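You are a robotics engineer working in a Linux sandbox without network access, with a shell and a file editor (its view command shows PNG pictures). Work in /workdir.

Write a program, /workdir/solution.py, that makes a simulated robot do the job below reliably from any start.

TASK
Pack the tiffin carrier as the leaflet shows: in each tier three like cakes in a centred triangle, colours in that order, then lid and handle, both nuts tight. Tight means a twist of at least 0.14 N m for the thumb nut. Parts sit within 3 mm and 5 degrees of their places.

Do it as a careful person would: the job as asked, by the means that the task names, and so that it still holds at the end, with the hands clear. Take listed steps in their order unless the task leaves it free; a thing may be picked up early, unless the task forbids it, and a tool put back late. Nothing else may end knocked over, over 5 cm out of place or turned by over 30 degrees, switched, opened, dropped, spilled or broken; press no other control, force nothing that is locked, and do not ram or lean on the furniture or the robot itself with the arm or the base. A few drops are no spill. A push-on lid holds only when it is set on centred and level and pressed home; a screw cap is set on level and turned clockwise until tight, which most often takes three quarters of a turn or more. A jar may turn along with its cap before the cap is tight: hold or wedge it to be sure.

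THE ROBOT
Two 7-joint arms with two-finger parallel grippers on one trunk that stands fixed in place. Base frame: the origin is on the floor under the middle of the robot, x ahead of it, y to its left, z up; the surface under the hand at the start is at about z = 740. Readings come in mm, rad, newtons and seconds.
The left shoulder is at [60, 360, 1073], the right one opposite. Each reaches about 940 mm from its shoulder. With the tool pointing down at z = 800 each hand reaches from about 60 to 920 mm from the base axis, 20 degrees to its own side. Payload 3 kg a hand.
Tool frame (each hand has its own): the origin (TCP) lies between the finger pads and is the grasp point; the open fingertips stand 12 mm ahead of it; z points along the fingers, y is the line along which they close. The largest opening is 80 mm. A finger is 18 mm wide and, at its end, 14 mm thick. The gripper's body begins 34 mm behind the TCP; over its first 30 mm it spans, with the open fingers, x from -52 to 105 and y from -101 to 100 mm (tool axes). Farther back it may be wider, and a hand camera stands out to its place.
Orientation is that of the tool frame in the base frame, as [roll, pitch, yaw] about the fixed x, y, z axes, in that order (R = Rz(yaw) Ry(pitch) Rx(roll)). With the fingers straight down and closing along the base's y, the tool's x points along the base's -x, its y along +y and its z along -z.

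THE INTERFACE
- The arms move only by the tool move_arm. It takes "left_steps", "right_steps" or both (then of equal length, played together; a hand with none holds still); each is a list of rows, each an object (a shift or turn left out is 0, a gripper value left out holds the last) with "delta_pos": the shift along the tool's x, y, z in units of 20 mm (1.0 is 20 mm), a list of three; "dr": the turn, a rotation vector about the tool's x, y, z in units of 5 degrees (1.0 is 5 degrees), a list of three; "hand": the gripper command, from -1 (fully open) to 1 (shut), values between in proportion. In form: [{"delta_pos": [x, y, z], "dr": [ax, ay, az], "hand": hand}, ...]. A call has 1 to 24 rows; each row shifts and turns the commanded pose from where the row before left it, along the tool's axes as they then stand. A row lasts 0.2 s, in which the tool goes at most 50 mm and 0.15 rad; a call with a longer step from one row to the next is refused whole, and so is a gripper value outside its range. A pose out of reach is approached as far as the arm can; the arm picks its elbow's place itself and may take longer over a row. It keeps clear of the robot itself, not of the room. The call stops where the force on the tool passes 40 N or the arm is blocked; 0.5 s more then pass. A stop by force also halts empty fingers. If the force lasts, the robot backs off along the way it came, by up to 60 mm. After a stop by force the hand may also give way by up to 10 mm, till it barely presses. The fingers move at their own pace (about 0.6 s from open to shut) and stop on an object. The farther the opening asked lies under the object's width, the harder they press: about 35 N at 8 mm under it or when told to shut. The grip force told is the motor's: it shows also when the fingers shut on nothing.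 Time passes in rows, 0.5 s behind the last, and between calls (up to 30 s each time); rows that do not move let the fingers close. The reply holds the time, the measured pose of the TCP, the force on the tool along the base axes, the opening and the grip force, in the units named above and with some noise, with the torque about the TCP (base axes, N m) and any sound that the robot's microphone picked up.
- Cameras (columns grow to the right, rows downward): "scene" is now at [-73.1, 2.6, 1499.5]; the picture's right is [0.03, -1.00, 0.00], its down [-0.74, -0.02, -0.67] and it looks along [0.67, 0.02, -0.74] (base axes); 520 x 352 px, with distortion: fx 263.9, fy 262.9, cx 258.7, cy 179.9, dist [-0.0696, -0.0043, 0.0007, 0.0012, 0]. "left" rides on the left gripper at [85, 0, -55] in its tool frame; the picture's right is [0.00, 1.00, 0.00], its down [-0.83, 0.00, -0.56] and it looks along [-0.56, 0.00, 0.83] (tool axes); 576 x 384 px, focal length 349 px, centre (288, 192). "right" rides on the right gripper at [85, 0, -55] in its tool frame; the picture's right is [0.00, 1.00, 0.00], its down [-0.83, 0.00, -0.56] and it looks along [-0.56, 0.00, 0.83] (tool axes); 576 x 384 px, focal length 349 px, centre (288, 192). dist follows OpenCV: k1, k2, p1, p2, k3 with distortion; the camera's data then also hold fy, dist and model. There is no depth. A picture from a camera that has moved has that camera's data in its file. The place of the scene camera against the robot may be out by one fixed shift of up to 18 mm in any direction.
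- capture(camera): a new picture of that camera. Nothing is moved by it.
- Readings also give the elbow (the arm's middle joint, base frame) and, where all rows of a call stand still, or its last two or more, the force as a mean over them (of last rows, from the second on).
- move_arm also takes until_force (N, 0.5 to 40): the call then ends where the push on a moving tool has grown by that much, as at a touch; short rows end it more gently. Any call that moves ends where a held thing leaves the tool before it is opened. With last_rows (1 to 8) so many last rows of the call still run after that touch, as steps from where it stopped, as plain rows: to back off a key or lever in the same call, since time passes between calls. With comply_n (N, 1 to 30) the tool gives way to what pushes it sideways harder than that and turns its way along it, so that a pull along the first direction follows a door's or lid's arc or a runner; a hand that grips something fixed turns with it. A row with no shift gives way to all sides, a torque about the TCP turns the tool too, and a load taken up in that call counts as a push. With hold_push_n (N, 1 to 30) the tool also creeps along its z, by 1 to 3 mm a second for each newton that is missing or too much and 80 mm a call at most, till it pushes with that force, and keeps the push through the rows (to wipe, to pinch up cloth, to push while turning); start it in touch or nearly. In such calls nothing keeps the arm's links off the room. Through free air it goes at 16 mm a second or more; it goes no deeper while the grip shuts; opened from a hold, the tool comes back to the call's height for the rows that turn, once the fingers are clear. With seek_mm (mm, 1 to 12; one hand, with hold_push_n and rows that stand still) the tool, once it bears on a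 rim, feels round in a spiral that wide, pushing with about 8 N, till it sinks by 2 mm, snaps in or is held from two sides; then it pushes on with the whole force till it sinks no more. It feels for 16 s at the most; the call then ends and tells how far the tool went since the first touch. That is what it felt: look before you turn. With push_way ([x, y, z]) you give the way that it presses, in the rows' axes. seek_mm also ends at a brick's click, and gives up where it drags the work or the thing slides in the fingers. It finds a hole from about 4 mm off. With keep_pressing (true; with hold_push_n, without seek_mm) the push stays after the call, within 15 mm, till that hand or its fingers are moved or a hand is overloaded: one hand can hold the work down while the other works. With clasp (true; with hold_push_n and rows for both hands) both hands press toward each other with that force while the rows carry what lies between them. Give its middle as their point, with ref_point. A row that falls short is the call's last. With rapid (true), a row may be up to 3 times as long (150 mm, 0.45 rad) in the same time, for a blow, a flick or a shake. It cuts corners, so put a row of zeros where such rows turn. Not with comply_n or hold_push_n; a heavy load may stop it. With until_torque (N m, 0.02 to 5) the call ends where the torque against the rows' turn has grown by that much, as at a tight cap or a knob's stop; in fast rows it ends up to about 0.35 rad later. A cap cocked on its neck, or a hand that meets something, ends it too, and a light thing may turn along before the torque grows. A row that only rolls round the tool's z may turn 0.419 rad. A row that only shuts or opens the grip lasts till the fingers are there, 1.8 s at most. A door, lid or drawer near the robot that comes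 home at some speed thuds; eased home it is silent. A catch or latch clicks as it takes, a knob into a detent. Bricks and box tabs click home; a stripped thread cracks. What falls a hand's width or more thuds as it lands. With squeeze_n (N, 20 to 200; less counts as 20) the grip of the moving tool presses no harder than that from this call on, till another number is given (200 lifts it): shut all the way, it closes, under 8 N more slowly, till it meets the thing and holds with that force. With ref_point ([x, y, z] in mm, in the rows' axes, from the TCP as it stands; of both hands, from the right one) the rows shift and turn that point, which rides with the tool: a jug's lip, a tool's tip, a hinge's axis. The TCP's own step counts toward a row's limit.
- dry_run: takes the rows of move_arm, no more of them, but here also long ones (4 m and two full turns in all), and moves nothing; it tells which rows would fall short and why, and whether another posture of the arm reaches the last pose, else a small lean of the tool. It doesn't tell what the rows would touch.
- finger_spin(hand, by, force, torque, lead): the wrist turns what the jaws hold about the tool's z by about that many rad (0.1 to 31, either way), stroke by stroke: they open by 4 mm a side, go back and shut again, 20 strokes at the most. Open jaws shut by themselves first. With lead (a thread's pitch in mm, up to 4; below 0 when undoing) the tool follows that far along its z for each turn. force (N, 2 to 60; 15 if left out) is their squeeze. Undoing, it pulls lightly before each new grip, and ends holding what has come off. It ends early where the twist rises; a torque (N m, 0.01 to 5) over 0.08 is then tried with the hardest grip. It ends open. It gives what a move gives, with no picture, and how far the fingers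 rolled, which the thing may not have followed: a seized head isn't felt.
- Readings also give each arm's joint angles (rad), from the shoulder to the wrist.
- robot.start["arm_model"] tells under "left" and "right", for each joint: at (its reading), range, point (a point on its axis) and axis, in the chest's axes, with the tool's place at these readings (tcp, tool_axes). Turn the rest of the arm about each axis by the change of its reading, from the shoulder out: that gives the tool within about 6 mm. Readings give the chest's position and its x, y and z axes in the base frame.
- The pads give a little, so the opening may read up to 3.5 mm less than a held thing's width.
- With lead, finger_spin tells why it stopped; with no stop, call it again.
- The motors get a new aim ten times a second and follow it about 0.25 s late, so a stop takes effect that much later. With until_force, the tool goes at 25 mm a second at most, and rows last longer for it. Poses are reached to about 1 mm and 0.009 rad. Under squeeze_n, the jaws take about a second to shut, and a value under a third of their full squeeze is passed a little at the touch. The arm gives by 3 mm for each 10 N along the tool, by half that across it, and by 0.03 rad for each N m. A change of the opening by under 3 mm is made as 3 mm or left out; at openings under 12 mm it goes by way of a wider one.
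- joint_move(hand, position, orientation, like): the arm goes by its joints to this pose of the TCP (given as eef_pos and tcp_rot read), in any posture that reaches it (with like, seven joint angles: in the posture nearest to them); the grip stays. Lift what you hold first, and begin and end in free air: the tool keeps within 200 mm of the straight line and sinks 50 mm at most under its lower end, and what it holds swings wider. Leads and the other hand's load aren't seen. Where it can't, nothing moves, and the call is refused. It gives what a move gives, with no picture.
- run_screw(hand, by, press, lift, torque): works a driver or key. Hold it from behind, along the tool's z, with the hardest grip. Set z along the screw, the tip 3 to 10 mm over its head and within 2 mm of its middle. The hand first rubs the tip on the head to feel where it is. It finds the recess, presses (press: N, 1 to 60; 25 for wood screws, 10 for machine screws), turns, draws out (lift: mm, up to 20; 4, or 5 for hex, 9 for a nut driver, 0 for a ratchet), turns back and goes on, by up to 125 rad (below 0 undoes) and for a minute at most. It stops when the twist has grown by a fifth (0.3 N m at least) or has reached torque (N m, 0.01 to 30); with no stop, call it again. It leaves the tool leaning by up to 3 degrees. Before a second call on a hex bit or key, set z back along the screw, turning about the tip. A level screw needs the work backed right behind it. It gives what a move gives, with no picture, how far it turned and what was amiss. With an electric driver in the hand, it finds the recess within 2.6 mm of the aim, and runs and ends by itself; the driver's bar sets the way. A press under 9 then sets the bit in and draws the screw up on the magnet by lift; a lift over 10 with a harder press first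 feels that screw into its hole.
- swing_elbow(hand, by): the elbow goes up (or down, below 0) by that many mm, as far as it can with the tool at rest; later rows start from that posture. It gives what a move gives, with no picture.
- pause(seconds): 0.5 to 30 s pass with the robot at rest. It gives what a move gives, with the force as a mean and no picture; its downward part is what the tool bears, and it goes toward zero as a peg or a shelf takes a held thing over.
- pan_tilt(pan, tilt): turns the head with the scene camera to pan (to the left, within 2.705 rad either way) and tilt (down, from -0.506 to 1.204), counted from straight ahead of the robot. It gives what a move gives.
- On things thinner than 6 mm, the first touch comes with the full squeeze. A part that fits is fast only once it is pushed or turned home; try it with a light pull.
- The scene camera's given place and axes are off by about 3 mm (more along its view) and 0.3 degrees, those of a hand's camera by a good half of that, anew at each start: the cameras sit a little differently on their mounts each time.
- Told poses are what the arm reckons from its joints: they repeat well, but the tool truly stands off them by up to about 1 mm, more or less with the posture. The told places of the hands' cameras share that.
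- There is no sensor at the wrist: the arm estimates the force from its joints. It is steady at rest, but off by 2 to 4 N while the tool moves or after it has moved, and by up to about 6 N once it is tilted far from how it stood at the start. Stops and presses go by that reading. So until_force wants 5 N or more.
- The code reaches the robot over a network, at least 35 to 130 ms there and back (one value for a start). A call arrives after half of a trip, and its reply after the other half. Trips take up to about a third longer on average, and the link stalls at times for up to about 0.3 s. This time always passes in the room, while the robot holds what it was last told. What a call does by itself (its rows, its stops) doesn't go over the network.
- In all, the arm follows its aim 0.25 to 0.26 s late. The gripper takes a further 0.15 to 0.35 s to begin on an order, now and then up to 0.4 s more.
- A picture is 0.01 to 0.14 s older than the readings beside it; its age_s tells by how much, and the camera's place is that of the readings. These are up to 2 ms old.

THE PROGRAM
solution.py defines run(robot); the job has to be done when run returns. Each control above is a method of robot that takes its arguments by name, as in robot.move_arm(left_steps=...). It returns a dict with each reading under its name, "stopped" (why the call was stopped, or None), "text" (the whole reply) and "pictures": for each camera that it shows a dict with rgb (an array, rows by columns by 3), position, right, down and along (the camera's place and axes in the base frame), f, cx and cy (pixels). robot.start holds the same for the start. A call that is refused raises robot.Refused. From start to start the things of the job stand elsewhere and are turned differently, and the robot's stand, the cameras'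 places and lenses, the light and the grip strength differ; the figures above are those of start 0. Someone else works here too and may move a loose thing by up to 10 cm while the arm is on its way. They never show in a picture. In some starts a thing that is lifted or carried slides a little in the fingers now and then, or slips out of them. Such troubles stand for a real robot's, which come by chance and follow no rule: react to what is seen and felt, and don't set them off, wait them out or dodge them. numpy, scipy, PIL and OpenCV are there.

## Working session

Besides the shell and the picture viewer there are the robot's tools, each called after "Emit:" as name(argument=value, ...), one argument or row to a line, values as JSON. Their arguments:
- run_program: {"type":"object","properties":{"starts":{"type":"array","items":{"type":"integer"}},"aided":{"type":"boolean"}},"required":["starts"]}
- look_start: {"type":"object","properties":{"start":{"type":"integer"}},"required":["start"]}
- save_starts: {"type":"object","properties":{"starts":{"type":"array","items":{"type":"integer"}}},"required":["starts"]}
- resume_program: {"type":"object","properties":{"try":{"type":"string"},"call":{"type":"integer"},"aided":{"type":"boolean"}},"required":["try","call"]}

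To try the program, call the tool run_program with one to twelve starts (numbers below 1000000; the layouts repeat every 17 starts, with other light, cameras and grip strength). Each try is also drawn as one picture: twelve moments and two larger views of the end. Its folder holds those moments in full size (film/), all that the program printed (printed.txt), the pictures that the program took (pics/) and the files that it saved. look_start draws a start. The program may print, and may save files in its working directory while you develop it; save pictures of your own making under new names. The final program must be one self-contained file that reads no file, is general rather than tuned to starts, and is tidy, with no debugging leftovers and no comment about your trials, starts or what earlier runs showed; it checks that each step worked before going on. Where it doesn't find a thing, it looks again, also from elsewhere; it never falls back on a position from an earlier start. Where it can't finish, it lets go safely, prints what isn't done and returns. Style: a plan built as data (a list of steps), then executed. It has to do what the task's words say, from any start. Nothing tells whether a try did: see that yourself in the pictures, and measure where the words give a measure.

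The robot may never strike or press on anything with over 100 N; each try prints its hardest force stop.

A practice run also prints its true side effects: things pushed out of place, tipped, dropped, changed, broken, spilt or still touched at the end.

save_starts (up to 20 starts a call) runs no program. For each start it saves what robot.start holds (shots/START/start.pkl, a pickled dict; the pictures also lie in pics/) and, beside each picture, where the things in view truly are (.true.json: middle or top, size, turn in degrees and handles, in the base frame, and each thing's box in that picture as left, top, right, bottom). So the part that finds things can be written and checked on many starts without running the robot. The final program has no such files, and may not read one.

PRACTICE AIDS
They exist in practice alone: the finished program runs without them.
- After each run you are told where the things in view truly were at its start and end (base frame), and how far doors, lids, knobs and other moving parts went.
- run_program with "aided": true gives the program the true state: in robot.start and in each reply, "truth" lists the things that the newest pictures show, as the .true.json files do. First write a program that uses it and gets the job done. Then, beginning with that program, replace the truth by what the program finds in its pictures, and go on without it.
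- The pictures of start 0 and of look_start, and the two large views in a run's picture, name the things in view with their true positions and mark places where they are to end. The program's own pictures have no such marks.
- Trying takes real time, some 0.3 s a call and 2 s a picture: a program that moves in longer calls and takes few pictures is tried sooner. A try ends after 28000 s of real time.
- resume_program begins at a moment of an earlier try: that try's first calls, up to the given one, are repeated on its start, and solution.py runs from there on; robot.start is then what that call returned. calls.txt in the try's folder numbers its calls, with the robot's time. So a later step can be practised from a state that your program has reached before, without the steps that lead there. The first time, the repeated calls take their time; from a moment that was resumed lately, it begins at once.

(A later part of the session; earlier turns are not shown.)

```bash
cd /workdir; cat dev/p5_room.py
```

```text
# ---------------------------------------------------------------- knowing the room

# How far a thing may be off in a fit: sideways, in height, in tilt and in yaw.
STANDING, CAKE_FREE = (5, 0.5, 0.1, 5), (5, 2, 0.1, 1)
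SURVEY = {'left': (450, 170), 'right': (-360, -80)}


def refine(thing, views, screens):
    """Fits a thing that is known to within a few mm; returns whether the views bear it out."""
    views = [view for view in views if view.shows(thing.skin[::20]).mean() > 0.3]
    views = sorted(views, key=lambda view: norm(view.eye - thing.place))[:3]
    if not views:
        return False
    search(thing, views[:1], screens, side=6)
    turned_any_way = thing.kind.period and len(thing.kind.yaws) == 1
    trials = [Thing(thing.kind, thing.pose @ pose(yaw=turn)) for turn in ((0, 60, 120) if turned_any_way else (0,))]
    for trial in trials:
        if thing.kind.period:
            search(trial, views, screens, yaw=32 if turned_any_way else 4)
            search(trial, views[:1], screens, side=2, yaw=4)
        fit({trial: STANDING}, views, screens, view_spread=1.0 if len(views) > 1 else 0.1)
    best = max(trials, key=lambda trial: trial.support)
    thing.pose, thing.support, thing.seen = best.pose, best.support, best.seen
    return thing.confirmed


def sighting(thing, view, screens, side=5.0):
    """A copy of the thing, fitted to one view."""
    found = Thing(thing.kind, thing.pose)
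    search(found, [view], screens, side=side, yaw=2 * bool(thing.kind.period))
    fit({found: STANDING}, [view], screens)
    return found


class Room:
    """The things on the table as last seen, and the moves and looks that keep clear of them."""

    def __init__(self, robot):
        readings = dict(robot.start)
        self.arms = [Arm(robot, side, readings) for side in ('left', 'right')]
        self.things, self.packed, self.table_top = [], [], None

    def one(self, kind):
        for thing in self.things:
            if thing.kind is kind:
                return thing
        raise Trouble(f'the {kind.name} has not been found')

    def loose(self, kind):
        return [thing for thing in self.things if thing.kind is kind and thing not in self.packed]

    def packed_of(self, kind):
        return [thing for thing in self.packed if thing.kind is kind]

    def others(self, *ignored):
        return [thing for thing in self.things if thing not in ignored]

    def cloud(self, *ignored):
        return np.vstack([thing.skin for thing in self.others(*ignored)] + [np.empty((0, 3))])

    def inside_table(self, place):
        """How far the place lies from the table's edge."""
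        return cv2.pointPolygonTest(self.table_top, (float(place[0]), float(place[1])), True)

    def off_tray(self, place):
        """How far the place lies outside the tray's edge."""
        trays = [thing for thing in self.things if thing.kind is TRAY]
        column = [box(*((-half, half) for half in TRAY.shape[0].half[:2]), (-1000, 1000))]
        return min((distance_to(column, carried(inverse(tray.pose), place)) for tray in trays), default=np.inf)

    def on_tray_edge(self, thing):
        """Whether a cake may stand askew, partly on the tray and partly on the table."""
        return thing.kind in CAKES and -4 < self.off_tray(thing.place) < 22 and thing.place[2] < TABLE + 12

    def ground(self, thing):
        """Sets the height of a cake or a loose part to that of what it stands on."""
        if thing in self.packed and thing.kind not in CAKES:
            return
        level = TABLE + TRAY_TOP * np.clip((22 - self.off_tray(thing.place)) / 26, 0, 1) * (thing.kind in (*CAKES, NUT))
        for tier in self.packed:
            if tier.kind in TIERS and thing.kind in CAKES and level_distance(tier.place, thing.place) < 60:
                level = tier.place[2] + TIER_FLOOR
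        thing.pose[2, 3] = level

    @staticmethod
    def clearance(arm, tool, gap, cloud, enough=25.0):
        """The least distance from the hand and forearm to the points, counted up to `enough`."""
        near = carried(inverse(tool), cloud)
        (x, y, z), beyond = np.abs(near.T) - enough, near[:, 2] - enough
        by_fingers = (x < 11) & (y < gap / 2 + 27) & (beyond < 12)
        by_body = (x < 110) & (y < 110) & (beyond < -34)
        near = near[(by_fingers | by_body) & (z < 260)]
        least = distance_to(hand_shape(gap), near).min(initial=enough) if len(near) else enough
        return min(least, arm.forearm_clearance(tool, cloud))

    def travel(self, arm, target):
        """Up, across and down to the target, no higher than it takes to clear everything."""
        cloud = self.cloud(arm.load)

        def free(tool):
            if arm.load:
                near = carried(inverse(tool @ arm.hold), cloud)
                near = near[norm(near) < arm.load.kind.radius + 60]
                if distance_to(arm.load.kind.shape, near).min(initial=np.inf) < 12:
                    return False
            return self.clearance(arm, tool, arm.gap, cloud) > 15

        lowest = min(arm.place[2], target[2, 3])
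        if level_distance(arm.place, place_of(target)) > 40:
            hanging = arm.place[2] - arm.load.skin[:, 2].min() if arm.load else 12
            lowest = max(lowest, TABLE + TIER_RIM + 10 + hanging)
        for height in np.arange(lowest, max(lowest, 1080) + 1, 15):
            start, end = (arm.within_reach(raised(tool, max(0, height - tool[2, 3]))) for tool in (arm.pose, target))
            if all(free(tool) for tool in [end, start, *arm.path(start, end, 25)]):
                break
        corners = [start, end, target]
        way = arm.path(start, end, 25)
        if min(arm.ease(tool) for tool in way) < min(3, arm.ease(start), arm.ease(end)):
            corners[1:1] = [arm.within_reach(tool, 25) for tool in way[len(way) // 4::len(way) // 4 + 1]]
        for corner in corners:
            if norm(twist_between(arm.pose, corner) * (1, 1, 1, 100, 100, 100)) > 2.5:
                arm.move(corner, stride=25 if arm.load else 40)

    def park(self, arm):
        rest = tool_pose((450, 520 * arm.sign, 1110))
        if norm(arm.place - place_of(rest)) > 20:
            self.travel(arm, rest)

    def make_way_for(self, arm):
        self.park(next(other for other in self.arms if other is not arm))

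    def nearest_arm(self, place):
        return min(self.arms, key=lambda arm: norm(place - arm.shoulder))

    def look_at(self, arm, target, distance, aside=0.0, lean=-10.0):
        """A view of the target from about that distance and direction, counted from the arm's own side."""
        cloud = self.cloud(arm.load)
        changes = itertools.product((0, 40, 80, 140), span(90, 15), span(40, 8))
        for farther, turn, tip in sorted(changes, key=lambda c: 0.4 * c[0] + 0.5 * abs(c[1]) + abs(c[2])):
            tool = viewing_pose(target, distance + farther, arm.bearing_to(target) + aside + turn, lean + tip)
            if abs(lean + tip) < 36 and arm.ease(tool) > 18 and tool[2, 3] > TABLE + 70:
                if self.clearance(arm, tool, 80, cloud) > 20:
                    self.make_way_for(arm)
                    self.travel(arm, tool)
                    if arm.gap < 70 and not arm.load:
                        arm.set_gap(80)
                    return arm.look()
        raise Trouble(f'the {arm.side} hand has no place to look from')

    def recognise(self, kind, chart, known, level=TABLE):
        """Yields the things of a kind that the chart shows apart from the known ones."""
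        for thing in itertools.islice(chart.find(kind, level), STOCK[kind] + 3):
            if not kind.edges:
                yield thing
                continue
            behind_leaflet = thing.place[0] > max((other.place[0] + 60 for other in known if other.kind is LEAFLET), default=np.inf)
            taken = any(other.distance(thing.place + 8 * UP) < 4 for other in known if other.kind is not TRAY)
            if not behind_leaflet and not taken and self.inside_table(thing.place) > -20:
                if level == TABLE:
                    self.ground(thing)
                if refine(thing, chart.views, known):
                    yield thing

    def survey(self, shift=(0, 0, 0)):
        """Looks over the whole table and notes all the things that are not packed yet."""
        views = []
        for arm in self.arms:
            self.make_way_for(arm)
            arm.set_gap(80)
            outer, inner = SURVEY[arm.side]
            for x, y, lean in ((470, outer, -18), (700, outer, -8), (680, inner, -8), (470, inner, -18)):
                self.travel(arm, tool_pose(vec(x, y, 1105) + shift, 0, lean))
                views.append(arm.look())
        self.read_survey(views)

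    def read_survey(self, views):
        chart = Chart(views, (260, -800), (1200, 840))
        bare = cv2.erode(np.uint8(chart.layer('table', TABLE) > 0.5), np.ones((5, 5)))
        contour = max(cv2.findContours(bare, cv2.RETR_EXTERNAL, cv2.CHAIN_APPROX_SIMPLE)[0], key=cv2.contourArea)
        self.table_top = np.float32(chart.low + chart.CELL * cv2.convexHull(contour))
        self.things = list(self.packed)
        for kind, count in STOCK.items():
            wanted = count - len(self.packed_of(kind))
            for thing in itertools.islice(self.recognise(kind, chart, self.things), wanted):
                self.things.append(thing)

    def missing(self):
        return [kind.name for kind, count in STOCK.items() if sum(thing.kind is kind for thing in self.things) < count]

    def locate(self, arm, thing):
        """Finds a loose thing anew, near where it was last seen; returns the view that shows it."""
        close = 190 + 1.2 * thing.kind.radius
        level = thing.place[2] if thing in self.packed else TABLE
        for distance, aside, lean in ((close, 30, -26), (380, 0, -10), (380, -70, -10)):
            view = self.look_at(arm, thing.place + 10 * UP, distance, aside * arm.sign, lean)
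            chart = Chart([view], thing.place - 230, thing.place + 230)
            found = list(self.recognise(thing.kind, chart, self.others(thing), level))
            if found:
                thing.pose = min(found, key=lambda other: norm(other.place - thing.place)).pose
                return view
        raise Trouble(f'the {thing.kind.name} is not where it was')

    def find_moved(self, view, *ignored):
        """Looks for the loose things that this view should show plainly and does not; returns them."""
        moved = [thing for thing in self.others(*self.packed, *ignored) if thing.kind.edges
                 and view.shows(thing.skin[::10], self.others(thing)).mean() > 0.85
                 and not sighting(thing, view, self.others(thing), side=7).confirmed]
        for thing in moved:
            LOG('moved?', self.arms[0], thing)  # DEV
            self.locate(self.nearest_arm(thing.place), thing)
        return moved
```

```bash
cd /workdir; cat dev/p6_hands.py
```

```text
# ---------------------------------------------------------------- taking and setting down

class Grip(namedtuple('Grip', 'opened shut held released fine rough play')):
    """How a kind of thing is gripped.

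    The openings: to come down with, to ask for, the least and most to expect, and to let go with.
    The grasps, as tool poses in the thing's own frame: fine ones to pack it, rough ones only to fetch it.
    The play: how far the thing may slide and turn in the fingers, along and about the tool's axes.
    """

    @property
    def grasps(self):
        return self.fine + self.rough


Stance = namedtuple('Stance', 'cost tool')
Transfer = namedtuple('Transfer', 'cost arm tool gap goal')
Clearing = namedtuple('Clearing', 'cost aim blockers')
FAR_LEANS = (14, 24, -14, -24, -35, -46)
EASY_REACH, ROD_REACH, NUT_GRIP = 740.0, 770.0, 15.5


def from_above(height, leans, heading=0.0):
    return [tool_pose((height + min(2.5, 0.1 * abs(lean))) * UP - 0.1 * lean * toward(heading), heading, lean) for lean in leans]


def by_the_wall(radius, height, angles, leans):
    return [tool_pose(radius * toward(side * angle) + (height + 0.1 * abs(lean)) * UP, side * (angle + 90), lean)
            for angle in angles for side in (-1, 1) for lean in leans]


def cake_grip(height):
    off_centre = [shifted(tool, (x, 0, 0)) for x in (-3, 3) for tool in from_above(height, [0])]
    fine, rough = from_above(height, (0, 7, -7)) + off_centre, from_above(height - 1.5, FAR_LEANS)
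    return Grip(52, 33.1, (30, 37), 41, fine, rough, (0, 0, 9, 0, 0, 0))


GRIPS = {
    FRAME: Grip(24, 0, (1.2, 7), 24, by_the_wall(63, 21, (45, 70, 90, 110, 135), [0]),
                by_the_wall(63, 21, (45, 70, 90, 110, 135), (14, -14)), None),
    **dict.fromkeys(TIERS, Grip(26, 0, (1.2, 7), 16, by_the_wall(62.5, 37, [63], [0]),
                                by_the_wall(62.5, 37, (45, 81, 99, 135), (0, 14, -14)), (6, 1, 8, 0, 12, 5))),
    LID: Grip(56, 0, (29, 38), 52, from_above(28.5, [0]), from_above(28.5, FAR_LEANS), (6, 0.5, 8, 0, 12, 0)),
    HANDLE: Grip(80, 0, (69, 77), 80, from_above(27, (0, 14, -14), 90), from_above(27, FAR_LEANS, 90), (6, 0.5, 14, 0, 15, 0)),
    NUT: Grip(44, 0, (21, 29), 33, from_above(NUT_GRIP, [0]), from_above(NUT_GRIP, FAR_LEANS), (6, 0.5, 6, 0, 12, 0)),
    ANG_KU: cake_grip(19), PANDAN: cake_grip(22), APAM: cake_grip(22),
}


def cheapest(choices):
    return min(choices, key=lambda choice: choice.cost, default=None)


class Hands(Room):
    """Chooses arms and grasps, takes things and stands them on the table."""

    def __init__(self, robot):
        super().__init__(robot)
        self.chance, self.restlessness = np.random.default_rng(1), 0.0
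        self.site = Thing(CARRIER, pose())

    def whim(self):
        """A small random cost after a setback, so that the same choice is not made over and over."""
        return self.chance.uniform(0, self.restlessness)

    @staticmethod
    def reachable(arm, kind, where, grasp):
        """Yields the tool poses for a grasp, over the turns that leave a thing at `where` looking the same."""
        headroom = carried(where @ grasp, HAND_CORNERS)[:, 2].min() - TABLE
        awkward = tilt_of(grasp) / 4 + 2 * max(0, 14 - headroom) + 2 * norm(grasp[:2, 3]) * (kind in CAKES)
        for turn in range(0, 360, kind.period or 10) if headroom > 4 else ():
            tool = where @ pose(yaw=turn) @ grasp
            ease = min(arm.ease(tool), arm.ease(raised(tool, 60)))
            if ease > 1:
                stretch = max(0, 30 - ease) / 2 + 3 * max(0, 6 - ease)
                yield Stance(awkward + stretch + abs(arm.wrist_turn(tool)) / 30 + max(0, -arm.sign * tool[1, 3]) / 50, tool)

    def approaches(self, thing):
        """All the arms and tool poses that could grip the thing if nothing stood around it."""
        return [(arm, stance.tool) for grasp in GRIPS[thing.kind].grasps for arm in self.arms
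                for stance in self.reachable(arm, thing.kind, thing.pose, grasp)]

    def movable(self, *ignored):
        return [thing for thing in self.others(*self.packed, *ignored) if thing.kind in GRIPS and thing.kind is not FRAME]

    def stance(self, arm, kind, where, grasp, gap, cloud):
        """The best tool pose for a grasp that keeps clear of the points, or None."""
        choices = [Stance(cost + self.whim(), tool) for cost, tool in self.reachable(arm, kind, where, grasp)]
        cloud = np.vstack([cloud, carried(where, kind.skin[kind.skin[:, 2] > TIER_RIM + 10])])
        cloud = cloud[(level_distance(cloud, place_of(where)) < 300) | (cloud[:, 2] > TABLE + 30)]
        clear = []
        for cost, tool in sorted(choices, key=lambda choice: choice.cost):
            if not clear or cost < cheapest(clear).cost:
                room = self.clearance(arm, tool, gap, cloud, enough=12)
                if room > 1.0:
                    clear.append(Stance(cost + 2 * (12 - room), tool))
        return cheapest(clear)

    def picks(self, thing, where, grasps, *gone):
        """Yields the ways to grip a thing that stands at `where`, with the fingers less wide if need be."""
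        grip, cloud = GRIPS[thing.kind], self.cloud(thing, *gone)
        for arm, grasp in itertools.product(self.arms, grasps):
            for penalty, gap in ((0, grip.opened), (30, grip.released)):
                pick = self.stance(arm, thing.kind, where, grasp, gap, cloud)
                if pick:
                    yield Transfer(pick.cost + penalty, arm, pick.tool, gap, None)
                    break

    def transfer(self, thing, where, goals, grasps, avoid=()):
        """The best way from `where` to the first of the goals that the thing can be taken to, or None."""
        picks = sorted(self.picks(thing, where, grasps), key=lambda pick: pick.cost)
        picks = [pick for arm in self.arms for pick in [pick for pick in picks if pick.arm is arm][:8]]
        cloud = np.vstack([self.cloud(thing), *avoid])
        for goal in goals if picks else ():
            ways = []
            for pick in picks:
                grasp = inverse(where) @ pick.tool
                put = self.stance(pick.arm, thing.kind, goal, grasp, GRIPS[thing.kind].released, cloud)
                if put:
                    ways.append(pick._replace(cost=pick.cost + put.cost, goal=put.tool @ inverse(grasp)))
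            if ways:
                return cheapest(ways)
        return None

    def free_spots(self, thing, arms):
        """Yields poses on the bare table within reach of these arms, roomy and near ones first."""
        grid = np.array([(x, y, TABLE) for x in range(360, 860, 20) for y in range(-700, 701, 20)])
        reach = np.max([level_distance(grid, arm.shoulder) for arm in arms], 0)
        taken = cKDTree(np.vstack([self.cloud(thing), self.site.skin])[:, :2])
        inside = np.array([self.inside_table(spot) for spot in grid]) - thing.kind.radius
        strain = np.maximum(0, 220 - level_distance(grid, self.site.place)) + np.maximum(0, reach - EASY_REACH + 40)
        foot, spots = np.unique((thing.kind.skin * (1, 1, 0) / 12).round() * 12, axis=0), []
        for turn in (0, 45, 90, 135) if thing.kind.period else (0,):
            yaw = yaw_of(thing.pose) + turn
            covered = grid[:, None] + carried(pose(yaw=yaw), foot)
            room = np.minimum(taken.query(covered[..., :2], distance_upper_bound=70)[0].min(1), inside)
            cost = level_distance(grid, thing.place) + 3 * strain - 6 * np.minimum(room, 70)
            spots += [(cost[k], grid[k], yaw) for k in np.flatnonzero((room > 16) & (reach < EASY_REACH + 60))]
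        tried = []
        for _, place, yaw in sorted(spots, key=lambda spot: spot[0]):
            if all(norm(place - other) > 35 or yaw != turned for other, turned in tried):
                tried.append((place, yaw))
                yield pose(place, yaw)

    def hover(self, way, thing, earlier_view):
        """Measures the thing once more from just above it; returns whether it is still there."""
        arm, screens = way.arm, self.others(thing)
        self.make_way_for(arm)
        self.travel(arm, raised(way.tool, 50))
        arm.set_gap(way.gap)
        view = arm.look()
        found = sighting(thing, view, screens)
        LOG('under', arm, thing, found)  # DEV
        if not found.confirmed:
            return False
        if thing.kind in CAKES and level_distance(found.place, thing.place) < 5:
            fit({found: CAKE_FREE}, [view, earlier_view], screens, view_spread=0.15)
        elif norm(found.place - thing.place) < 3:
            fit({found: STANDING}, [view, earlier_view], screens, view_spread=0.3)
        thing.pose = found.pose
        self.ground(thing)
        return True

    def take(self, thing, plan):
        """Finds the thing and grips it by the way that plan() gives; returns that way, or None if there is none."""
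        way = plan()
        for looked_before in range(5):
            arm, known = way.arm if way else self.nearest_arm(thing.place), thing.place
            view = self.locate(arm, thing)
            if self.find_moved(view, thing) or not looked_before or norm(thing.place - known) > 6:
                way = plan()
            else:
                way = way._replace(tool=shifted(way.tool, thing.place - known))
            if not way:
                return None
            grasp = inverse(thing.pose) @ way.tool
            if way.arm is arm and self.hover(way, thing, view):
                self.close_on(arm, thing, thing.pose @ grasp)
                LOG('taken', arm, thing, way.cost)  # DEV
                return way
        raise Trouble(f'the {thing.kind.name} is not under the hand')

    def close_on(self, arm, thing, tool):
        arm.settle(raised(tool, 28), within=1.0)
        if arm.press(tool, 8):
            raise Trouble(f'the fingers met something above the {thing.kind.name}')
        arm.settle(tool, within=0.8)
        (arm.pinch if thing.kind in CAKES else arm.set_gap)(GRIPS[thing.kind].shut)
        arm.take_up(thing)
        if thing.kind in CAKES:
            arm.hold[1, 3] = 0
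        self.check_grip(arm)

    @staticmethod
    def has_load(arm):
        """Whether the load is still in the hand; a cake may press so faintly that only a picture tells."""
        least, most = GRIPS[arm.load.kind].held
        if not least < arm.gap < most:
            return False
        return arm.holding or arm.load.kind in CAKES and sighting(arm.load, arm.look(), (), side=3).confirmed

    def check_grip(self, arm):
        if not self.has_load(arm):
            raise Trouble(f'the {arm.load.kind.name} is not in the hand')

    def lift(self, arm):
        arm.move(raised(arm.pose, 25), stride=10)
        self.check_grip(arm)

    def lower(self, arm, goal):
        """Lowers the load until it rests at the goal; cakes are too soft to be set down by touch."""
        tool = goal @ inverse(arm.hold)
        if arm.load.kind in CAKES:
            arm.settle(raised(tool, 6))
            arm.settle(tool)
            return
        if not arm.press(raised(tool, 8), 10, stride=5):
            arm.settle(raised(tool, 8))
            arm.press(raised(tool, -8), 6, stride=1.5)

    @staticmethod
    def let_go(arm):
        released, arm.load = GRIPS[arm.load.kind].released, None
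        arm.set_gap(released)
        arm.move(raised(arm.pose, 45), stride=12)

    def clear_way(self, thing, lanes):
        """If other loose things keep the hands from the thing, sets the fewest of them aside.

        `lanes` holds, for each thing that waits its turn, a measure of how well points keep out of the way to it.
        """
        near = self.movable(thing, *lanes)
        fixed, best = self.cloud(thing, *near), Clearing(np.inf, None, [])
        for arm, tool in self.approaches(thing):
            lane = functools.partial(self.clearance, arm, tool, GRIPS[thing.kind].opened)
            if best.cost and lane(fixed) > 3:
                blockers = [other for other in near if lane(other.skin) < 4]
                cost = sum(other.kind.radius + 10 * self.whim() for other in blockers)
                best = cheapest([best, Clearing(cost and cost + 5 * max(0, 12 - arm.ease(tool)), lane, blockers)])
        for other in sorted(best.blockers, key=lambda other: other.place[0]):
            if best.aim(other.skin) < 4:
                self.set_aside(other, {**lanes, thing: best.aim})

    def set_aside(self, thing, lanes, suits=None):
        """Stands the thing on a free spot that suits the purpose, where the carrier will not hem it in."""
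        def suitable(spot):
            clear = all(lane(carried(spot, thing.kind.skin)) > 12 for lane in lanes.values())
            return clear and (not suits or suits(spot))

        def spots():
            pickers = {pick.arm for pick in self.picks(thing, thing.pose, grasps)}
            for arms in [[arm] for arm in self.arms if arm in pickers] + [self.arms]:
                yield from itertools.islice(filter(suitable, self.free_spots(thing, arms)), 40)

        def plan():
            return self.transfer(thing, thing.pose, spots(), grasps, [self.site.skin])

        self.clear_way(thing, lanes)
        grasps = GRIPS[thing.kind].grasps
        way = plan()
        if way:
            self.find_moved(self.look_at(way.arm, place_of(way.goal), 380))
        way = self.take(thing, plan)
        if not way:
            raise Trouble(f'there is no way to fetch the {thing.kind.name}')
        self.lift(way.arm)
        self.stand(way.arm, way.goal)

    def stand(self, arm, goal):
        self.travel(arm, raised(goal @ inverse(arm.hold), 25))
        self.check_grip(arm)
        self.lower(arm, goal)
        self.let_go(arm)

    def free_hand(self, arm):
        """Stands whatever the hand still carries on the table, and takes the hand out of the way."""
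        load = arm.load
        if load and load.place[2] > TABLE + TRAY_TOP + 2 and (arm.holding or self.has_load(arm)):
            arm.move(raised(arm.pose, 15), stride=5)
            spots = (self.stance(arm, load.kind, spot, inverse(arm.hold), GRIPS[load.kind].released, self.cloud(load))
                     for spot in self.free_spots(load, [arm]))
            spot = next(filter(None, spots), None)
            if spot:
                self.stand(arm, spot.tool @ arm.hold)
        arm.load = None
        if arm.holding or load and load.kind in CAKES:
            arm.set_gap(arm.gap + 9)
        self.park(arm)

    def withdraw(self):
        for arm in sorted(self.arms, key=lambda arm: arm.place[2]):
            self.free_hand(arm)

    def calibrate(self, arm):
        """Finds how the camera truly sits on the hand, by viewing the frame from several sides."""
        frame = self.one(FRAME)
        views = [self.look_at(arm, frame.place + 60 * UP, 270, aside * arm.sign, lean)
                 for aside, lean in ((80, -12), (0, 15), (0, -25), (-90, -12), (-175, -12))]
        sightings = [sighting(frame, view, self.others(frame), side=10) for view in views]
        correction = fit({frame: STANDING}, views, self.others(frame), view_spread=0.3, mount_spread=2,
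                         drifts=[frame.place - seen.place for seen in sightings])
        if frame.support < 0.75:
            raise Trouble('the views of the frame do not agree')
        arm.mount = arm.mount + correction


# ---------------------------------------------------------------- making room for the carrier

RODS = FRAME.skin[FRAME.skin[:, 2] > DISH_RIM + 1]
FRAME_OUTLINE = np.vstack([circle(65, 0, 36), *(circle(14, 0, 8, (x, 0)) for x in HOLES)])


def effort(start, end):
    """How far the frame's rim travels from one pose to another."""
    return norm(twist_between(start, end) * (1, 1, 0, 0, 0, 90))


def slide_poses(start, end):
    twist = twist_between(start, end)
    return [nudged(start, share * twist) for share in np.linspace(0, 1, int(effort(start, end) / 20) + 2)]


def track_of(start, end):
    """Points on the table that the frame passes over."""
    return np.vstack([carried(where, FRAME_OUTLINE) for where in slide_poses(start, end)])[:, :2]


class Site(Hands):
    """Slides the frame, which is too heavy to be carried by its rim, to where the hands can work on it."""

    def within_grasp(self, thing):
        """A search for a lane by which a hand gets at the thing past given points, other loose things apart."""
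        gap, fixed = GRIPS[thing.kind].opened, self.cloud(self.one(FRAME), *self.movable())
        lanes = [functools.partial(self.clearance, arm, tool, gap) for arm, tool in self.approaches(thing)]

        def lane_past(points):
            found = next((lane for lane in lanes if lane(points) > 8 and lane(fixed) > 3), None)
            lanes.sort(key=lambda lane: lane is not found)
            return found
        return lane_past

    def strain_at(self, site):
        """How much the arms would have to stretch for a carrier at this site."""
        centre, *rods = carried(site, [(x, 0, 0) for x in (0, *HOLES)])
        near, far = sorted(level_distance(centre, arm.shoulder) for arm in self.arms)
        rod = max(min(level_distance(rod, arm.shoulder) for arm in self.arms) for rod in rods)
        return 8 * max(0, far - EASY_REACH) + 15 * max(0, rod - ROD_REACH, near - EASY_REACH)

    def slide_grip(self, goal, *gone):
        """The best grip that slides the frame all the way to the goal, once some things are gone; or None."""
        frame = self.one(FRAME)
        cloud, poses = self.cloud(frame, *gone), slide_poses(frame.pose, goal)
        for pick in sorted(self.picks(frame, frame.pose, GRIPS[FRAME].grasps, *gone), key=lambda pick: pick.cost):
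            arm, grasp = pick.arm, inverse(frame.pose) @ pick.tool
            turns = [arm.wrist_turn(where @ grasp) for where in poses]
            if np.abs(np.diff(turns)).max() < 90 and all(arm.ease(where @ grasp) > 5 for where in poses):
                if all(self.clearance(arm, where @ grasp, pick.gap, np.vstack([cloud, carried(where, RODS)])) > 3 for where in poses):
                    return pick
        return None

    def plan_slide(self, lanes_past, strain, drawback):
        """The best goal for the frame and the things on its track; strain(goal) and drawback(goal, those things) add to the cost."""
        frame, best = self.one(FRAME), Clearing(np.inf, self.one(FRAME).pose, [])
        feet = {thing: cKDTree(thing.skin[:, :2]) for thing in self.others(frame)}
        yielding = {thing for thing, lane_past in lanes_past.items() if lane_past(frame.skin)}
        margins = {thing: min(foot.query(track_of(frame.pose, frame.pose))[0].min() - 1, 30 if thing in yielding else 14)
                   for thing, foot in feet.items()}
        goals = [shifted(frame.pose, (x, y, 0)) @ pose(yaw=turn)
                 for x in range(-300, 61, 20) for y in range(-360, 361, 20) for turn in (0, -45, 45, -90, 90)]
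        efforts = np.array([effort(frame.pose, goal) for goal in goals])
        costs = efforts / 2 + 60 * (efforts > 1) + [strain(goal) + 10 * self.whim() for goal in goals]
        for cost, goal in sorted(zip(costs, goals), key=lambda choice: choice[0]):
            if cost >= best.cost:
                break
            track = track_of(frame.pose, goal)
            blockers = [thing for thing, foot in feet.items() if foot.query(track, distance_upper_bound=30)[0].min() < margins[thing]]
            cost += 100 * len(blockers)
            if cost < best.cost and set(blockers) <= yielding and self.inside_table(place_of(goal)) > 100:
                cost += drawback(goal, blockers)
                if cost < best.cost and (effort(frame.pose, goal) < 1 or self.slide_grip(goal, *blockers)):
                    best = Clearing(cost, goal, blockers)
        return best

    def slide_frame(self, slide, lanes):
        frame, start = self.one(FRAME), self.one(FRAME).pose
        if effort(start, slide.aim) < 1:
            return
        track = cKDTree(track_of(start, slide.aim))

        def off_track(points):
            return track.query(points[:, :2])[0].min() - 30

        for thing in sorted(slide.blockers, key=lambda thing: thing.place[0]):
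            if off_track(thing.skin) < 0:
                self.set_aside(thing, {**lanes, frame: off_track})
        way = self.take(frame, lambda: self.slide_grip(slide.aim) if effort(start, frame.pose) < 10 else None)
        if not way or min(off_track(thing.skin) for thing in self.others(frame)) < -28:
            raise Trouble('the frame cannot be slid as planned')
        for where in slide_poses(frame.pose, slide.aim):
            way.arm.move(raised(where, 3) @ inverse(way.arm.hold), stride=8)
        way.arm.move(raised(way.arm.pose, -3), stride=8)
        self.let_go(way.arm)
        self.locate(way.arm, frame)

    def make_room(self):
        """Chooses the carrier's site and slides the frame there, having fetched what the carrier would hem in."""
        frame = self.one(FRAME)

        def hemmed_in(site, gone):
            carrier = carried(site, CARRIER.skin)
            return [thing for thing, lane_past in lanes_past.items()
                    if thing not in gone and not lane_past(carrier) and lane_past(carrier[:0])]

        def burden(site, gone):
            return sum(100 if lanes_past[thing](frame.skin) else 400 for thing in hemmed_in(site, gone))

        for rounds_left in range(6, -1, -1):
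            lanes_past = {thing: self.within_grasp(thing) for thing in self.movable()}
            slide = self.plan_slide(lanes_past, self.strain_at, burden)
            self.site = Thing(CARRIER, slide.aim)
            thing = min(hemmed_in(slide.aim, slide.blockers), key=lambda thing: not lanes_past[thing](frame.skin), default=None)
            if not thing or not rounds_left:
                break
            lane_past = lanes_past[thing]
            siding = self.plan_slide(lanes_past, lambda _: 0, lambda goal, _: 0 if lane_past(carried(goal, RODS)) else np.inf)
            lane = lane_past(carried(siding.aim, RODS))
            self.slide_frame(siding, {thing: lane})
            self.set_aside(thing, {})
        self.slide_frame(slide, {})
```

```bash
cd /workdir; cat dev/p7_pack.py dev/p8_plan.py; cat dev/rec.py; cat dev/build.sh
```

```text
# ---------------------------------------------------------------- packing

# How far a thing may be off in a fit: a part of the carrier, one just set down, one in the hand.
NUDGED, JUST_SET, CAKE_SET = (1.5, 0.4, 0.1, 0.5), (3, 2, 1, 2), (3, 0.02, 0.1, 1)
IN_HAND, CAKE_IN_HAND = (2, 2, 1.5, 3), (0.02, 3, 0.1, 1)
THREADING_TRIES = [(0, 0, 0), (0, 0, 0), (1.3, 0, 0), (-1.3, 0, 0), (0, 1.3, 0), (0, -1.3, 0)]
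STROKE, TIGHT, TIGHT_ENOUGH = 114.0, 0.2, 0.16


def levelled(matrix):
    return pose(place_of(matrix), yaw_of(matrix))


class Packer(Site):
    """Builds the carrier up, one part at a time."""

    def __init__(self, robot):
        super().__init__(robot)
        self.retaken = set()

    def find_parts(self):
        for shift in ((0, 0, 0), (-40, 60, -30), (30, -70, 10)):
            self.survey(vec(*shift))
            if self.packed:
                self.find_carrier()
            if not self.missing():
                return
        raise Trouble('not found: ' + ', '.join(self.missing()))

    def ready_frame(self):
        self.make_room()
        frame = self.one(FRAME)
        for arm in self.arms:
            if not arm.mount.any():
                self.calibrate(arm)
        if toward(yaw_of(frame.pose) + 90)[0] < 0:
            frame.pose = frame.pose @ pose(yaw=180)
        self.packed, self.site = [frame], Thing(CARRIER, frame.pose)

    def find_carrier(self):
        """Finds the carrier anew, and any cake that has fallen into its top tier."""
        top = self.carrier()[-1]
        arm = self.nearest_arm(top.place)
        views = [self.look_at(arm, top.place + 30 * UP, 300, aside * arm.sign, -25) for aside in (10, -80)]
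        chart = Chart(views, top.place - 200, top.place + 200)
        found = next(self.recognise(top.kind, chart, self.others(*self.packed), top.place[2]), None)
        if found:
            self.follow(top, found.pose)
        for kind in CAKES if top.kind in TIERS else ():
            for cake in self.recognise(kind, chart, self.things, top.place[2] + TIER_FLOOR):
                if kind.name in self.missing() and level_distance(cake.place, top.place) < 50:
                    self.things.append(cake)
                    self.packed.append(cake)
        self.inspect(arm)

    def recover(self):
        """Frees both hands and takes stock afresh; an empty frame may have to be drawn near again."""
        self.restlessness = 3.0
        self.withdraw()
        unfilled = len(self.packed) == 1
        if unfilled:
            self.packed = []
        self.find_parts()
        if unfilled:
            self.ready_frame()

    def carrier(self):
        """The parts by which the carrier's place is told: the frame, and the topmost big part on it."""
        parts = [thing for thing in self.packed if thing.kind in (*TIERS, LID, HANDLE)]
        return [self.one(FRAME)] + sorted(parts, key=lambda part: part.place[2])[-1:]

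    def follow(self, part, where, but=()):
        """Shifts and turns the packed things over the table so that this part comes to `where`."""
        turn = wrap(yaw_of(where) - yaw_of(part.pose), 180) if part.kind.period else 0
        change = pose(place_of(where) * (1, 1, 0), turn) @ pose(-part.place * (1, 1, 0))
        for thing in self.packed:
            if thing not in but:
                thing.pose = change @ thing.pose

    def fit_carrier(self, views, fresh=()):
        """Measures the carrier anew, together with fresh parts that have just been set on it."""
        parts = [part for part in self.carrier() if part not in fresh]
        frame, top, trial = parts[0], parts[-1], Thing(parts[-1].kind, parts[-1].pose)
        search(trial, views[:1], self.others(top), side=7)
        if norm(trial.place - top.place) > 1.2:
            self.follow(top, trial.pose)
        if top.kind is HANDLE and len(views) > 1:
            fit({top: JUST_SET}, views, self.others(top), view_spread=0.2)
            self.follow(frame, top.pose, but=self.others(frame))
            search(frame, views, self.others(frame), side=1.5, yaw=1)
        for thing in fresh:
            if thing.kind in CAKES:
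                self.ground(thing)
            search(thing, views[:1], self.others(thing), side=6)
        freedom = {**dict.fromkeys(parts, NUDGED), **{thing: CAKE_SET if thing.kind in CAKES else JUST_SET for thing in fresh}}
        before = Thing(top.kind, top.pose)
        fit(freedom, views, self.others(*freedom), view_spread=0.2)
        self.follow(before, top.pose, but=freedom)
        LOG('carrier', self.arms[0], *freedom)  # DEV
        if not top.confirmed:
            raise Trouble('the carrier is not where it was')

    def inspect(self, arm, fresh=()):
        top = self.carrier()[-1].place * (1, 1, 0.5) + (TABLE + ROD_TOP) / 2 * UP
        self.fit_carrier([self.look_at(arm, top, 230, aside * arm.sign, -22) for aside in (10, -80)], fresh)

    def sight_load(self, arm):
        """Measures how the load sits in the fingers; returns the view and how far the load had tipped."""
        self.check_grip(arm)
        view, load = arm.look(), arm.load
        kept, slid = Thing(load.kind, load.pose), Thing(load.kind, load.pose)
        search_in_hand(slid, view, GRIPS[load.kind].play)
        for trial in (kept, slid):
            fit({trial: CAKE_IN_HAND if load.kind in CAKES else IN_HAND}, [view])
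        best = slid if slid.seen > 1.15 * kept.seen else kept
        LOG('sight', arm, load, kept, slid)  # DEV
        if not best.confirmed:
            raise Trouble(f'the {load.kind.name} cannot be made out in the hand')
        tipped = math.degrees(norm(twist_between(load.pose, best.pose)[3:]))
        load.pose = best.pose
        arm.take_up(load)
        return view, tipped

    def thread(self, arm, over_seat):
        """Gets the load's holes over the tips of the rods, taking aim anew and a little aside after each miss."""
        load = arm.load
        meeting = ROD_TOP - (EAR_UNDER if load.kind in TIERS else 0)

        def sunk():
            return arm.place[2] < over_seat(meeting - 2)[2, 3]

        for aside in THREADING_TRIES:
            aside = carried(pose(yaw=heading_of(arm.pose)), aside)
            arm.settle(shifted(over_seat(meeting + 7), aside), within=0.45)
            LOG('aligned', arm, twist_between(arm.pose, over_seat(meeting + 7)) * [1, 1, 1, 57, 57, 57])  # DEV
            caught = arm.press(shifted(over_seat(meeting - 7), aside), 6 if load.kind is NUT else 8, stride=2)
            level = self.sight_load(arm)[1] < 2.5
            LOG('engaged', arm, caught, load)  # DEV
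            if level and load.kind is not NUT and not caught:
                return
            if level and load.kind is NUT and caught:
                if not sunk():
                    # A turn under a light push lets the nut find the thread, which then holds it.
                    turned = arm.pose @ pose(yaw=math.copysign(40, arm.wrist_turn(arm.pose)))
                    arm.play(arm.rows(turned, stride=16) + [{}], hold_push_n=6)
                    LOG('twisted', arm, load)  # DEV
                if sunk():
                    return
            arm.move(over_seat(meeting + 18), stride=8)
            self.fit_carrier([self.sight_load(arm)[0]])
        raise Trouble(f'the {load.kind.name} does not go onto the rods')

    def put(self, arm, base, seat):
        """Brings the load over its seat, aligns it by sight and lowers it there."""
        load, frame = arm.load, self.one(FRAME)

        def over_seat(height):
            goal = levelled(base.pose) @ seat
            return raised(goal, frame.place[2] + height - goal[2, 3]) @ inverse(arm.hold)

        self.travel(arm, over_seat(ROD_TOP + 18))
        self.fit_carrier([self.sight_load(arm)[0]])
        if load.kind.period or load.kind is NUT:
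            self.thread(arm, over_seat)
        else:
            arm.settle(over_seat(ROD_TOP + 4), within=0.8)
            arm.move(over_seat(base.place[2] - frame.place[2] + TIER_RIM + 12), stride=15)
            self.fit_carrier([self.sight_load(arm)[0]])
        if load.kind is not NUT:
            self.lower(arm, levelled(base.pose) @ seat)
        LOG('seated', arm, carried(inverse(base.pose), load.place))  # DEV
        self.let_go(arm)
        load.pose = levelled(base.pose) @ pose(place_of(seat))
        self.packed.append(load)

    def bring(self, things, base, seats):
        """Takes the handiest of these things to the handiest of these seats; returns the arm that did it."""
        kind = things[0].kind

        def way_from(where, thing, seat):
            return self.transfer(thing, where, [levelled(base.pose) @ pose(seat)], GRIPS[kind].fine)

        def direct_way(thing, seat):
            return None if self.on_tray_edge(thing) else way_from(thing.pose, thing, seat)

        thing, seat = min(itertools.product(things, seats), key=lambda pair: getattr(direct_way(*pair), 'cost', np.inf))
        for _ in range(4):
            way = direct_way(thing, seat)
            if way and (kind.period or kind is NUT):
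                self.inspect(way.arm)
            way = way and self.take(thing, lambda: direct_way(thing, seat))
            if way:
                self.packed = [other for other in self.packed if other is not thing]
                self.lift(way.arm)
                self.put(way.arm, base, pose(seat, yaw_of(way.goal) - yaw_of(base.pose)))
                return way.arm
            if thing in self.packed:
                break
            LOG('staging', self.arms[0], thing)  # DEV
            self.clear_way(thing, {})
            if not direct_way(thing, seat):
                self.set_aside(thing, {}, suits=lambda spot: way_from(spot, thing, seat))
        raise Trouble(f'no arm can pack the {kind.name}')

    def fill(self, kind, base_kind, seats):
        """Brings things of a kind to their seats on the base until each seat is seen to be filled."""
        base = self.one(base_kind)

        def sits(thing, seat):
            miss = carried(inverse(levelled(base.pose)), thing.place) - seat
            tolerance = 2.7 if thing in self.retaken else 2.2
            return thing.confirmed and norm(miss[:2]) < tolerance and abs(miss[2]) < 2.5 and tilt_of(thing.pose) < 3

        placed = self.packed_of(kind)
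        if placed:
            self.inspect(self.nearest_arm(base.place), placed)
        for _ in range(len(seats) + 5):
            strays = [thing for thing in placed if not any(sits(thing, seat) for seat in seats)]
            empty = [seat for seat in seats if not any(sits(thing, seat) for thing in placed)]
            LOG('fill', self.arms[0], kind.name, [np.round(carried(inverse(levelled(base.pose)), t.place), 1).tolist() for t in placed], len(strays))  # DEV
            if not empty:
                return
            if strays:
                empty = [min(empty, key=lambda seat: norm(carried(base.pose, seat) - strays[0].place))]
                self.retaken.add(strays[0])
            arm = self.bring(strays[:1] or self.loose(kind), base, empty)
            placed = self.packed_of(kind)
            self.inspect(arm, placed)
        raise Trouble(f'a {kind.name} does not stay in its place')

    def sight_nut(self, arm, nut, tool):
        """Measures a nut, and the carrier that may have turned along with it; returns its height over the handle."""
        views, handle, known = [], self.one(HANDLE), nut.place
        for turn in (STROKE, 0):
            self.travel(arm, raised(tool @ pose(yaw=turn), 45))
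            views.append(arm.look())
        search(nut, views, side=7)
        turned = Thing(HANDLE, shifted(handle.pose, nut.place - known))
        search(turned, views, [nut], yaw=30, pivot=nut.place)
        search(turned, views, [nut], side=2, yaw=1)
        fit({nut: (3, 5, 1, 1), turned: JUST_SET}, views, view_spread=0.2)
        LOG('nut', arm, nut, turned)  # DEV
        if not nut.confirmed:
            self.packed.remove(nut)
        if not (nut.confirmed and turned.confirmed):
            raise Trouble('the thumb nut is not seen on its rod')
        self.follow(handle, turned.pose, but=[nut])
        return nut.place[2] - turned.place[2] - BAR_TOP

    def screw_down(self, arm, nut, grasp, turns):
        """Turns a nut stroke by stroke until it stalls twice running; after so many turns it must be down."""
        start, turned, stalls = nut.pose, 0.0, 0
        while stalls < 2:
            if turned > turns + 2:
                raise Trouble('the thumb nut does not grow tight')
            arm.move(grasp())
            reply = arm.call('finger_spin', hand=arm.side, by=math.radians(STROKE), lead=THREAD_PITCH,
                             torque=TIGHT if turned < turns + 0.5 else TIGHT_ENOUGH)
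            LOG('stroke', arm, reply['fingers rolled'], reply['stopped'])  # DEV
            if reply['stopped'] and 'twist' not in reply['stopped']:
                raise Trouble(f'the thumb nut cannot be turned: {reply["stopped"]}')
            stalls = stalls + 1 if reply['stopped'] else 0
            turned += reply['fingers rolled'] / math.tau
            nut.pose = raised(start, -THREAD_PITCH * min(turned, turns - 1))

    def fasten(self, x):
        """Sets a nut on the rod at x and turns it tight, in strokes that keep the fingers off the handle."""
        frame = self.one(FRAME)

        def nut_on_rod():
            rod = carried(frame.pose, (x, 0, 0))
            return next((nut for nut in self.packed_of(NUT) if level_distance(nut.place, rod) < 20), None)

        def stroke_start(heading):
            return tool_pose(nut.place + NUT_GRIP * UP, heading + STROKE / 2)

        if not nut_on_rod():
            self.bring(self.loose(NUT), frame, [vec(x, 0, NUT_START)])
        nut = nut_on_rod()
        arm, heading = max(itertools.product(self.arms, (yaw_of(frame.pose), yaw_of(frame.pose) + 180)),
                           key=lambda way: min(way[0].ease(stroke_start(way[1] - turn)) for turn in (0, STROKE / 2, STROKE)))
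        grasp = functools.partial(stroke_start, heading)
        self.make_way_for(arm)
        arm.set_gap(GRIPS[NUT].opened)
        height = self.sight_nut(arm, nut, grasp())
        arm.settle(raised(grasp(), 15), within=0.8)
        if arm.press(grasp(), 8):
            raise Trouble('the fingers met something above the thumb nut')
        arm.settle(grasp())
        self.screw_down(arm, nut, grasp, height / THREAD_PITCH)
        arm.move(raised(arm.pose, 45), stride=12)
        if self.sight_nut(arm, nut, grasp()) > 2.5:
            raise Trouble('the thumb nut is not down on the handle')


# ---------------------------------------------------------------- the plan

Step = namedtuple('Step', 'name action arguments', defaults=[()])
TRIANGLE = [26 * toward(angle) + TIER_FLOOR * UP for angle in (90, 210, 330)]
TRIES = 5

PLAN = [
    Step('find the parts', Packer.find_parts),
    Step('stand the frame within reach', Packer.ready_frame),
    Step('green tier onto the rods', Packer.fill, (GREEN_TIER, FRAME, [DISH_FLOOR * UP])),
    Step('three red cakes', Packer.fill, (ANG_KU, GREEN_TIER, TRIANGLE)),
    Step('pink tier onto the rods', Packer.fill, (PINK_TIER, FRAME, [(DISH_FLOOR + TIER_PITCH) * UP])),
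    Step('three green cakes', Packer.fill, (PANDAN, PINK_TIER, TRIANGLE)),
    Step('cream tier onto the rods', Packer.fill, (CREAM_TIER, FRAME, [(DISH_FLOOR + 2 * TIER_PITCH) * UP])),
    Step('three yellow cakes', Packer.fill, (APAM, CREAM_TIER, TRIANGLE)),
    Step('lid', Packer.fill, (LID, CREAM_TIER, [TIER_PITCH * UP])),
    Step('handle', Packer.fill, (HANDLE, FRAME, [HANDLE_SEAT * UP])),
    Step('first thumb nut', Packer.fasten, (HOLES[0],)),
    Step('second thumb nut', Packer.fasten, (HOLES[1],)),
]
LAST_STEP = Step('hands clear', Packer.withdraw)


def carry_out(packer, step):
    """Does a step, taking stock afresh after each setback; returns whether it got done."""
    TAG[0] = step.name  # DEV
    for setbacks in range(TRIES):
        try:
            if setbacks:
                packer.recover()
            step.action(packer, *step.arguments)
            return True
        except Trouble as trouble:
            print(f'{step.name}: {trouble}')
            note('TROUBLE', packer.arms[0].readings['time'], trouble)  # DEV
    return False


def run(robot):
    packer = Packer(robot)
    ROOM.append(packer)  # DEV
    undone = list(itertools.dropwhile(functools.partial(carry_out, packer), PLAN))
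    if not carry_out(packer, LAST_STEP):
        undone.append(LAST_STEP)
    print('Not done: ' + ', '.join(step.name for step in undone) if undone else 'The carrier is packed.')


# ---- dev recording
import pickle
np.set_printoptions(suppress=True, precision=2, linewidth=170)
SHOTS = []
TAG = ['']
ROOM = []
def _look(self):
    r = self.robot.capture(camera=self.side)
    r['state'] = {k: v for k, v in self.readings.items() if k.startswith(('left_', 'right_', 'time'))}
    r['mount'], r['balance'] = self.mount.copy(), self.balance
    r['things'] = [(t.kind.name, t.pose.copy(), t in ROOM[0].packed, t is self.load) for t in ROOM[0].things] if ROOM else []
    SHOTS.append((TAG[0], self.side, r))
    return View(r['pictures'][self.side], self.pose, self.gap, self.mount, self.balance)
Arm.look = _look
def save(): pickle.dump(SHOTS, open('shots.pkl', 'wb'))
def say(arm, tag=''):
    p = arm.pose
    print(arm.side[0], tag, place_of(p), 'h %.2f tilt %.2f' % (heading_of(p), tilt_of(p)), 'F', arm.reading('contact_force'), 'M', arm.reading('moment'), 'gap', arm.gap, 'grip', arm.reading('grip_force'), 't', arm.readings['time'], str(arm.readings['stopped'] or '')[:150])
def truth(robot, name=''):
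    return [t for t in robot.capture(camera='scene')['truth'] if name in t['name']]
def show_truth(robot, name=''):
    for t in truth(robot, name): print('   ', {k: v for k, v in t.items() if k not in ('box', 'size')})
NOTES = []
def note(*a): NOTES.append(' '.join(map(str, a)))
def _fmt(x, arm):
    if isinstance(x, Thing):
        h = inverse(arm.pose) @ x.pose
        return '%s %s yaw %.1f %s tilt %.1f sup %.2f/%d' % (x.kind.name, x.place, yaw_of(x.pose), 'in hand %s' % place_of(h) if norm(place_of(h)) < 120 else '', tilt_of(x.pose), x.support, x.seen)
    return '%.2f' % x if isinstance(x, float) else str(x)
def LOG(tag, arm, *items):
    note('[%d]' % (len(SHOTS) - 1), '%.0fs' % arm.readings['time'], arm.side[0], tag, 'gap %.1f grip %.1f Fz %.1f' % (arm.gap, arm.reading('grip_force'), arm.reading('contact_force')[2]), '\n        '.join(_fmt(x, arm) for x in items))
CALLS = []
_call = Arm.call
def _logged(self, control, **a):
    r = _call(self, control, **a)
    rows = a.get(self.side + '_steps', [])
    CALLS.append('[%d] %.1f %s %s n%d %s %s -> %s h %.1f t %.1f F %s M %s gap %.1f grip %.1f %s' % (len(SHOTS) - 1, r['time'], self.side[0], control, len(rows), [round(40 - 40 * x['hand'], 1) for x in rows if 'hand' in x] or '', {k: v for k, v in a.items() if 'steps' not in k} or '', self.place, heading_of(self.pose), tilt_of(self.pose), self.reading('contact_force'), self.reading('moment'), self.gap, self.reading('grip_force'), (r['stopped'] or '')[:110] + ''.join(' <%s: %s>' % (k, str(v)[:150]) for k, v in r.items() if not k.startswith(('left_', 'right_', 'time', 'chest', 'head', 'stopped', 'text', 'pictures', 'truth')))))
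    return r
Arm.call = _logged
def save():
    pickle.dump(SHOTS, open('shots.pkl', 'wb')); open('notes.txt', 'w').write('\n'.join(NOTES) + '\n'); open('log.txt', 'w').write('\n'.join(CALLS) + '\n')
#!/bin/sh
cd /workdir; cat dev/p[0-9]_*.py dev/rec.py dev/$1 > solution.py; python3 -m py_compile solution.py
```

```bash
cd /workdir; ls runs | tail -8; for s in 20 26; do echo == $s; cat runs/052_start$s/printed.txt; done; cat runs/052_start20/notes.txt | cut -c1-200 | head -80
```

```text
049_start41
050_start41
051_start12
051_start3
052_start20
052_start21
052_start26
052_start46
== 20
stand the frame within reach: there is no way to fetch the pink tier
stand the frame within reach: there is no way to fetch the pink tier
stand the frame within reach: the right arm stopped short: stopped in row 4 (right hand): the held thing left the tool; the commanded pose is now the measured one
stand the frame within reach: the right arm stopped short: stopped in row 3 (right hand): the held thing left the tool; the commanded pose is now the measured one
stand the frame within reach: the right arm stopped short: stopped in row 1 (right hand): the held thing left the tool; the commanded pose is now the measured one
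Not done: stand the frame within reach, green tier onto the rods, three red cakes, pink tier onto the rods, three green cakes, cream tier onto the rods, three yellow cakes, lid, handle, first thumb nut, second thumb nut
== 26
stand the frame within reach: the left arm stopped short: stopped in row 4 (left hand): the held thing left the tool; the commanded pose is now the measured one
three green cakes: the green cake is not in the hand
The carrier is packed.
[9] 65s r under gap 23.7 grip 0.1 Fz 1.2 frame [760.42  89.66 737.65] yaw 91.9 in hand [  0.1  -62.47  71.67] tilt 0.1 sup 0.77/1062
        frame [763.    91.88 737.36] yaw 91.9 in hand [ -1.03 -65.69  71.97] tilt 0.1 sup 0.92/178
[9] 71s r taken gap 4.2 grip 39.7 Fz 0.8 frame [763.    91.88 740.  ] yaw 91.9 in hand [  0.29 -63.15  20.7 ] tilt 0.1 sup 0.77/1062
        8.82
[13] 105s l under gap 80.1 grip 0.0 Fz 0.1 handle [614.84  97.03 739.83] yaw 91.6 in hand [-0.75 -0.91 76.86] tilt 0.0 sup 0.84/818
        handle [615.12  96.88 739.64] yaw 91.7 in hand [-1.03 -1.07 77.06] tilt 0.0 sup 1.00/237
[13] 113s l taken gap 74.1 grip 39.9 Fz 0.4 handle [615.01  96.95 740.  ] yaw 91.6 in hand [-0.02  0.11 27.  ] tilt 0.0 sup 0.84/818
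        5.13
[16] 146s l under gap 44.1 grip 0.0 Fz 1.0 thumb nut [897.   168.91 739.96] yaw -0.0 in hand [-45.34  -0.04  50.96] tilt 0.0 sup 1.00/228
        thumb nut [900.04 168.27 740.26] yaw -0.0 in hand [-42.98  -0.45  52.96] tilt 0.0 sup 1.00/76
[16] 152s l taken gap 25.2 grip 40.2 Fz 1.5 thumb nut [900.04 168.27 740.  ] yaw -0.0 in hand [-9.14 -0.6  14.71] tilt 0.0 sup 1.00/228
        86.02
TROUBLE 195.1 there is no way to fetch the pink tier
TROUBLE 247.2 there is no way to fetch the pink tier
[37] 303s r under gap 26.1 grip 0.0 Fz 1.1 pink tier [ 848.96 -155.56  737.4 ] yaw -7.4 in hand [-0.05 61.67 87.2 ] tilt 0.1 sup 0.86/972
        pink tier [ 848.55 -154.74  736.85] yaw -7.4 in hand [ 0.85 61.85 87.75] tilt 0.1 sup 0.98/285
[37] 309s r taken gap 2.7 grip 39.7 Fz 1.9 pink tier [ 848.87 -155.13  740.  ] yaw -7.4 in hand [-0.25 61.86 37.3 ] tilt 0.1 sup 0.86/972
        9.02
[39] 339s r under gap 24.3 grip 0.2 Fz 1.4 frame [760.33  10.91 737.68] yaw 137.0 in hand [-17.62 -63.5   69.58] tilt 0.1 sup 0.78/1107
        frame [762.2   14.42 737.02] yaw 137.3 in hand [-17.44 -67.47  70.28] tilt 0.1 sup 0.86/202
[39] 345s r taken gap 3.6 grip 39.7 Fz 1.6 frame [762.2   14.42 740.  ] yaw 137.3 in hand [ -4.35 -62.72  22.31] tilt 0.1 sup 0.78/1107
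        7.69
TROUBLE 353.9 the right arm stopped short: stopped in row 4 (right hand): the held thing left the tool; the commanded pose is now the measured one
[49] 409s r under gap 24.0 grip 0.2 Fz 1.5 frame [780.09 -89.33 737.7 ] yaw 139.3 in hand [-16.71 -63.34  70.13] tilt 0.0 sup 0.77/1086
        frame [783.47 -86.96 737.35] yaw 138.7 in hand [-15.81 -67.35  70.73] tilt 0.0 sup 0.90/161
[49] 415s r taken gap 3.6 grip 40.3 Fz 3.0 frame [783.47 -86.96 740.  ] yaw 138.7 in hand [ -5.55 -63.54  22.77] tilt 0.0 sup 0.77/1086
        6.06
TROUBLE 418.5 the right arm stopped short: stopped in row 3 (right hand): the held thing left the tool; the commanded pose is now the measured one
TROUBLE 419.3 the right arm stopped short: stopped in row 1 (right hand): the held thing left the tool; the commanded pose is now the measured one
```

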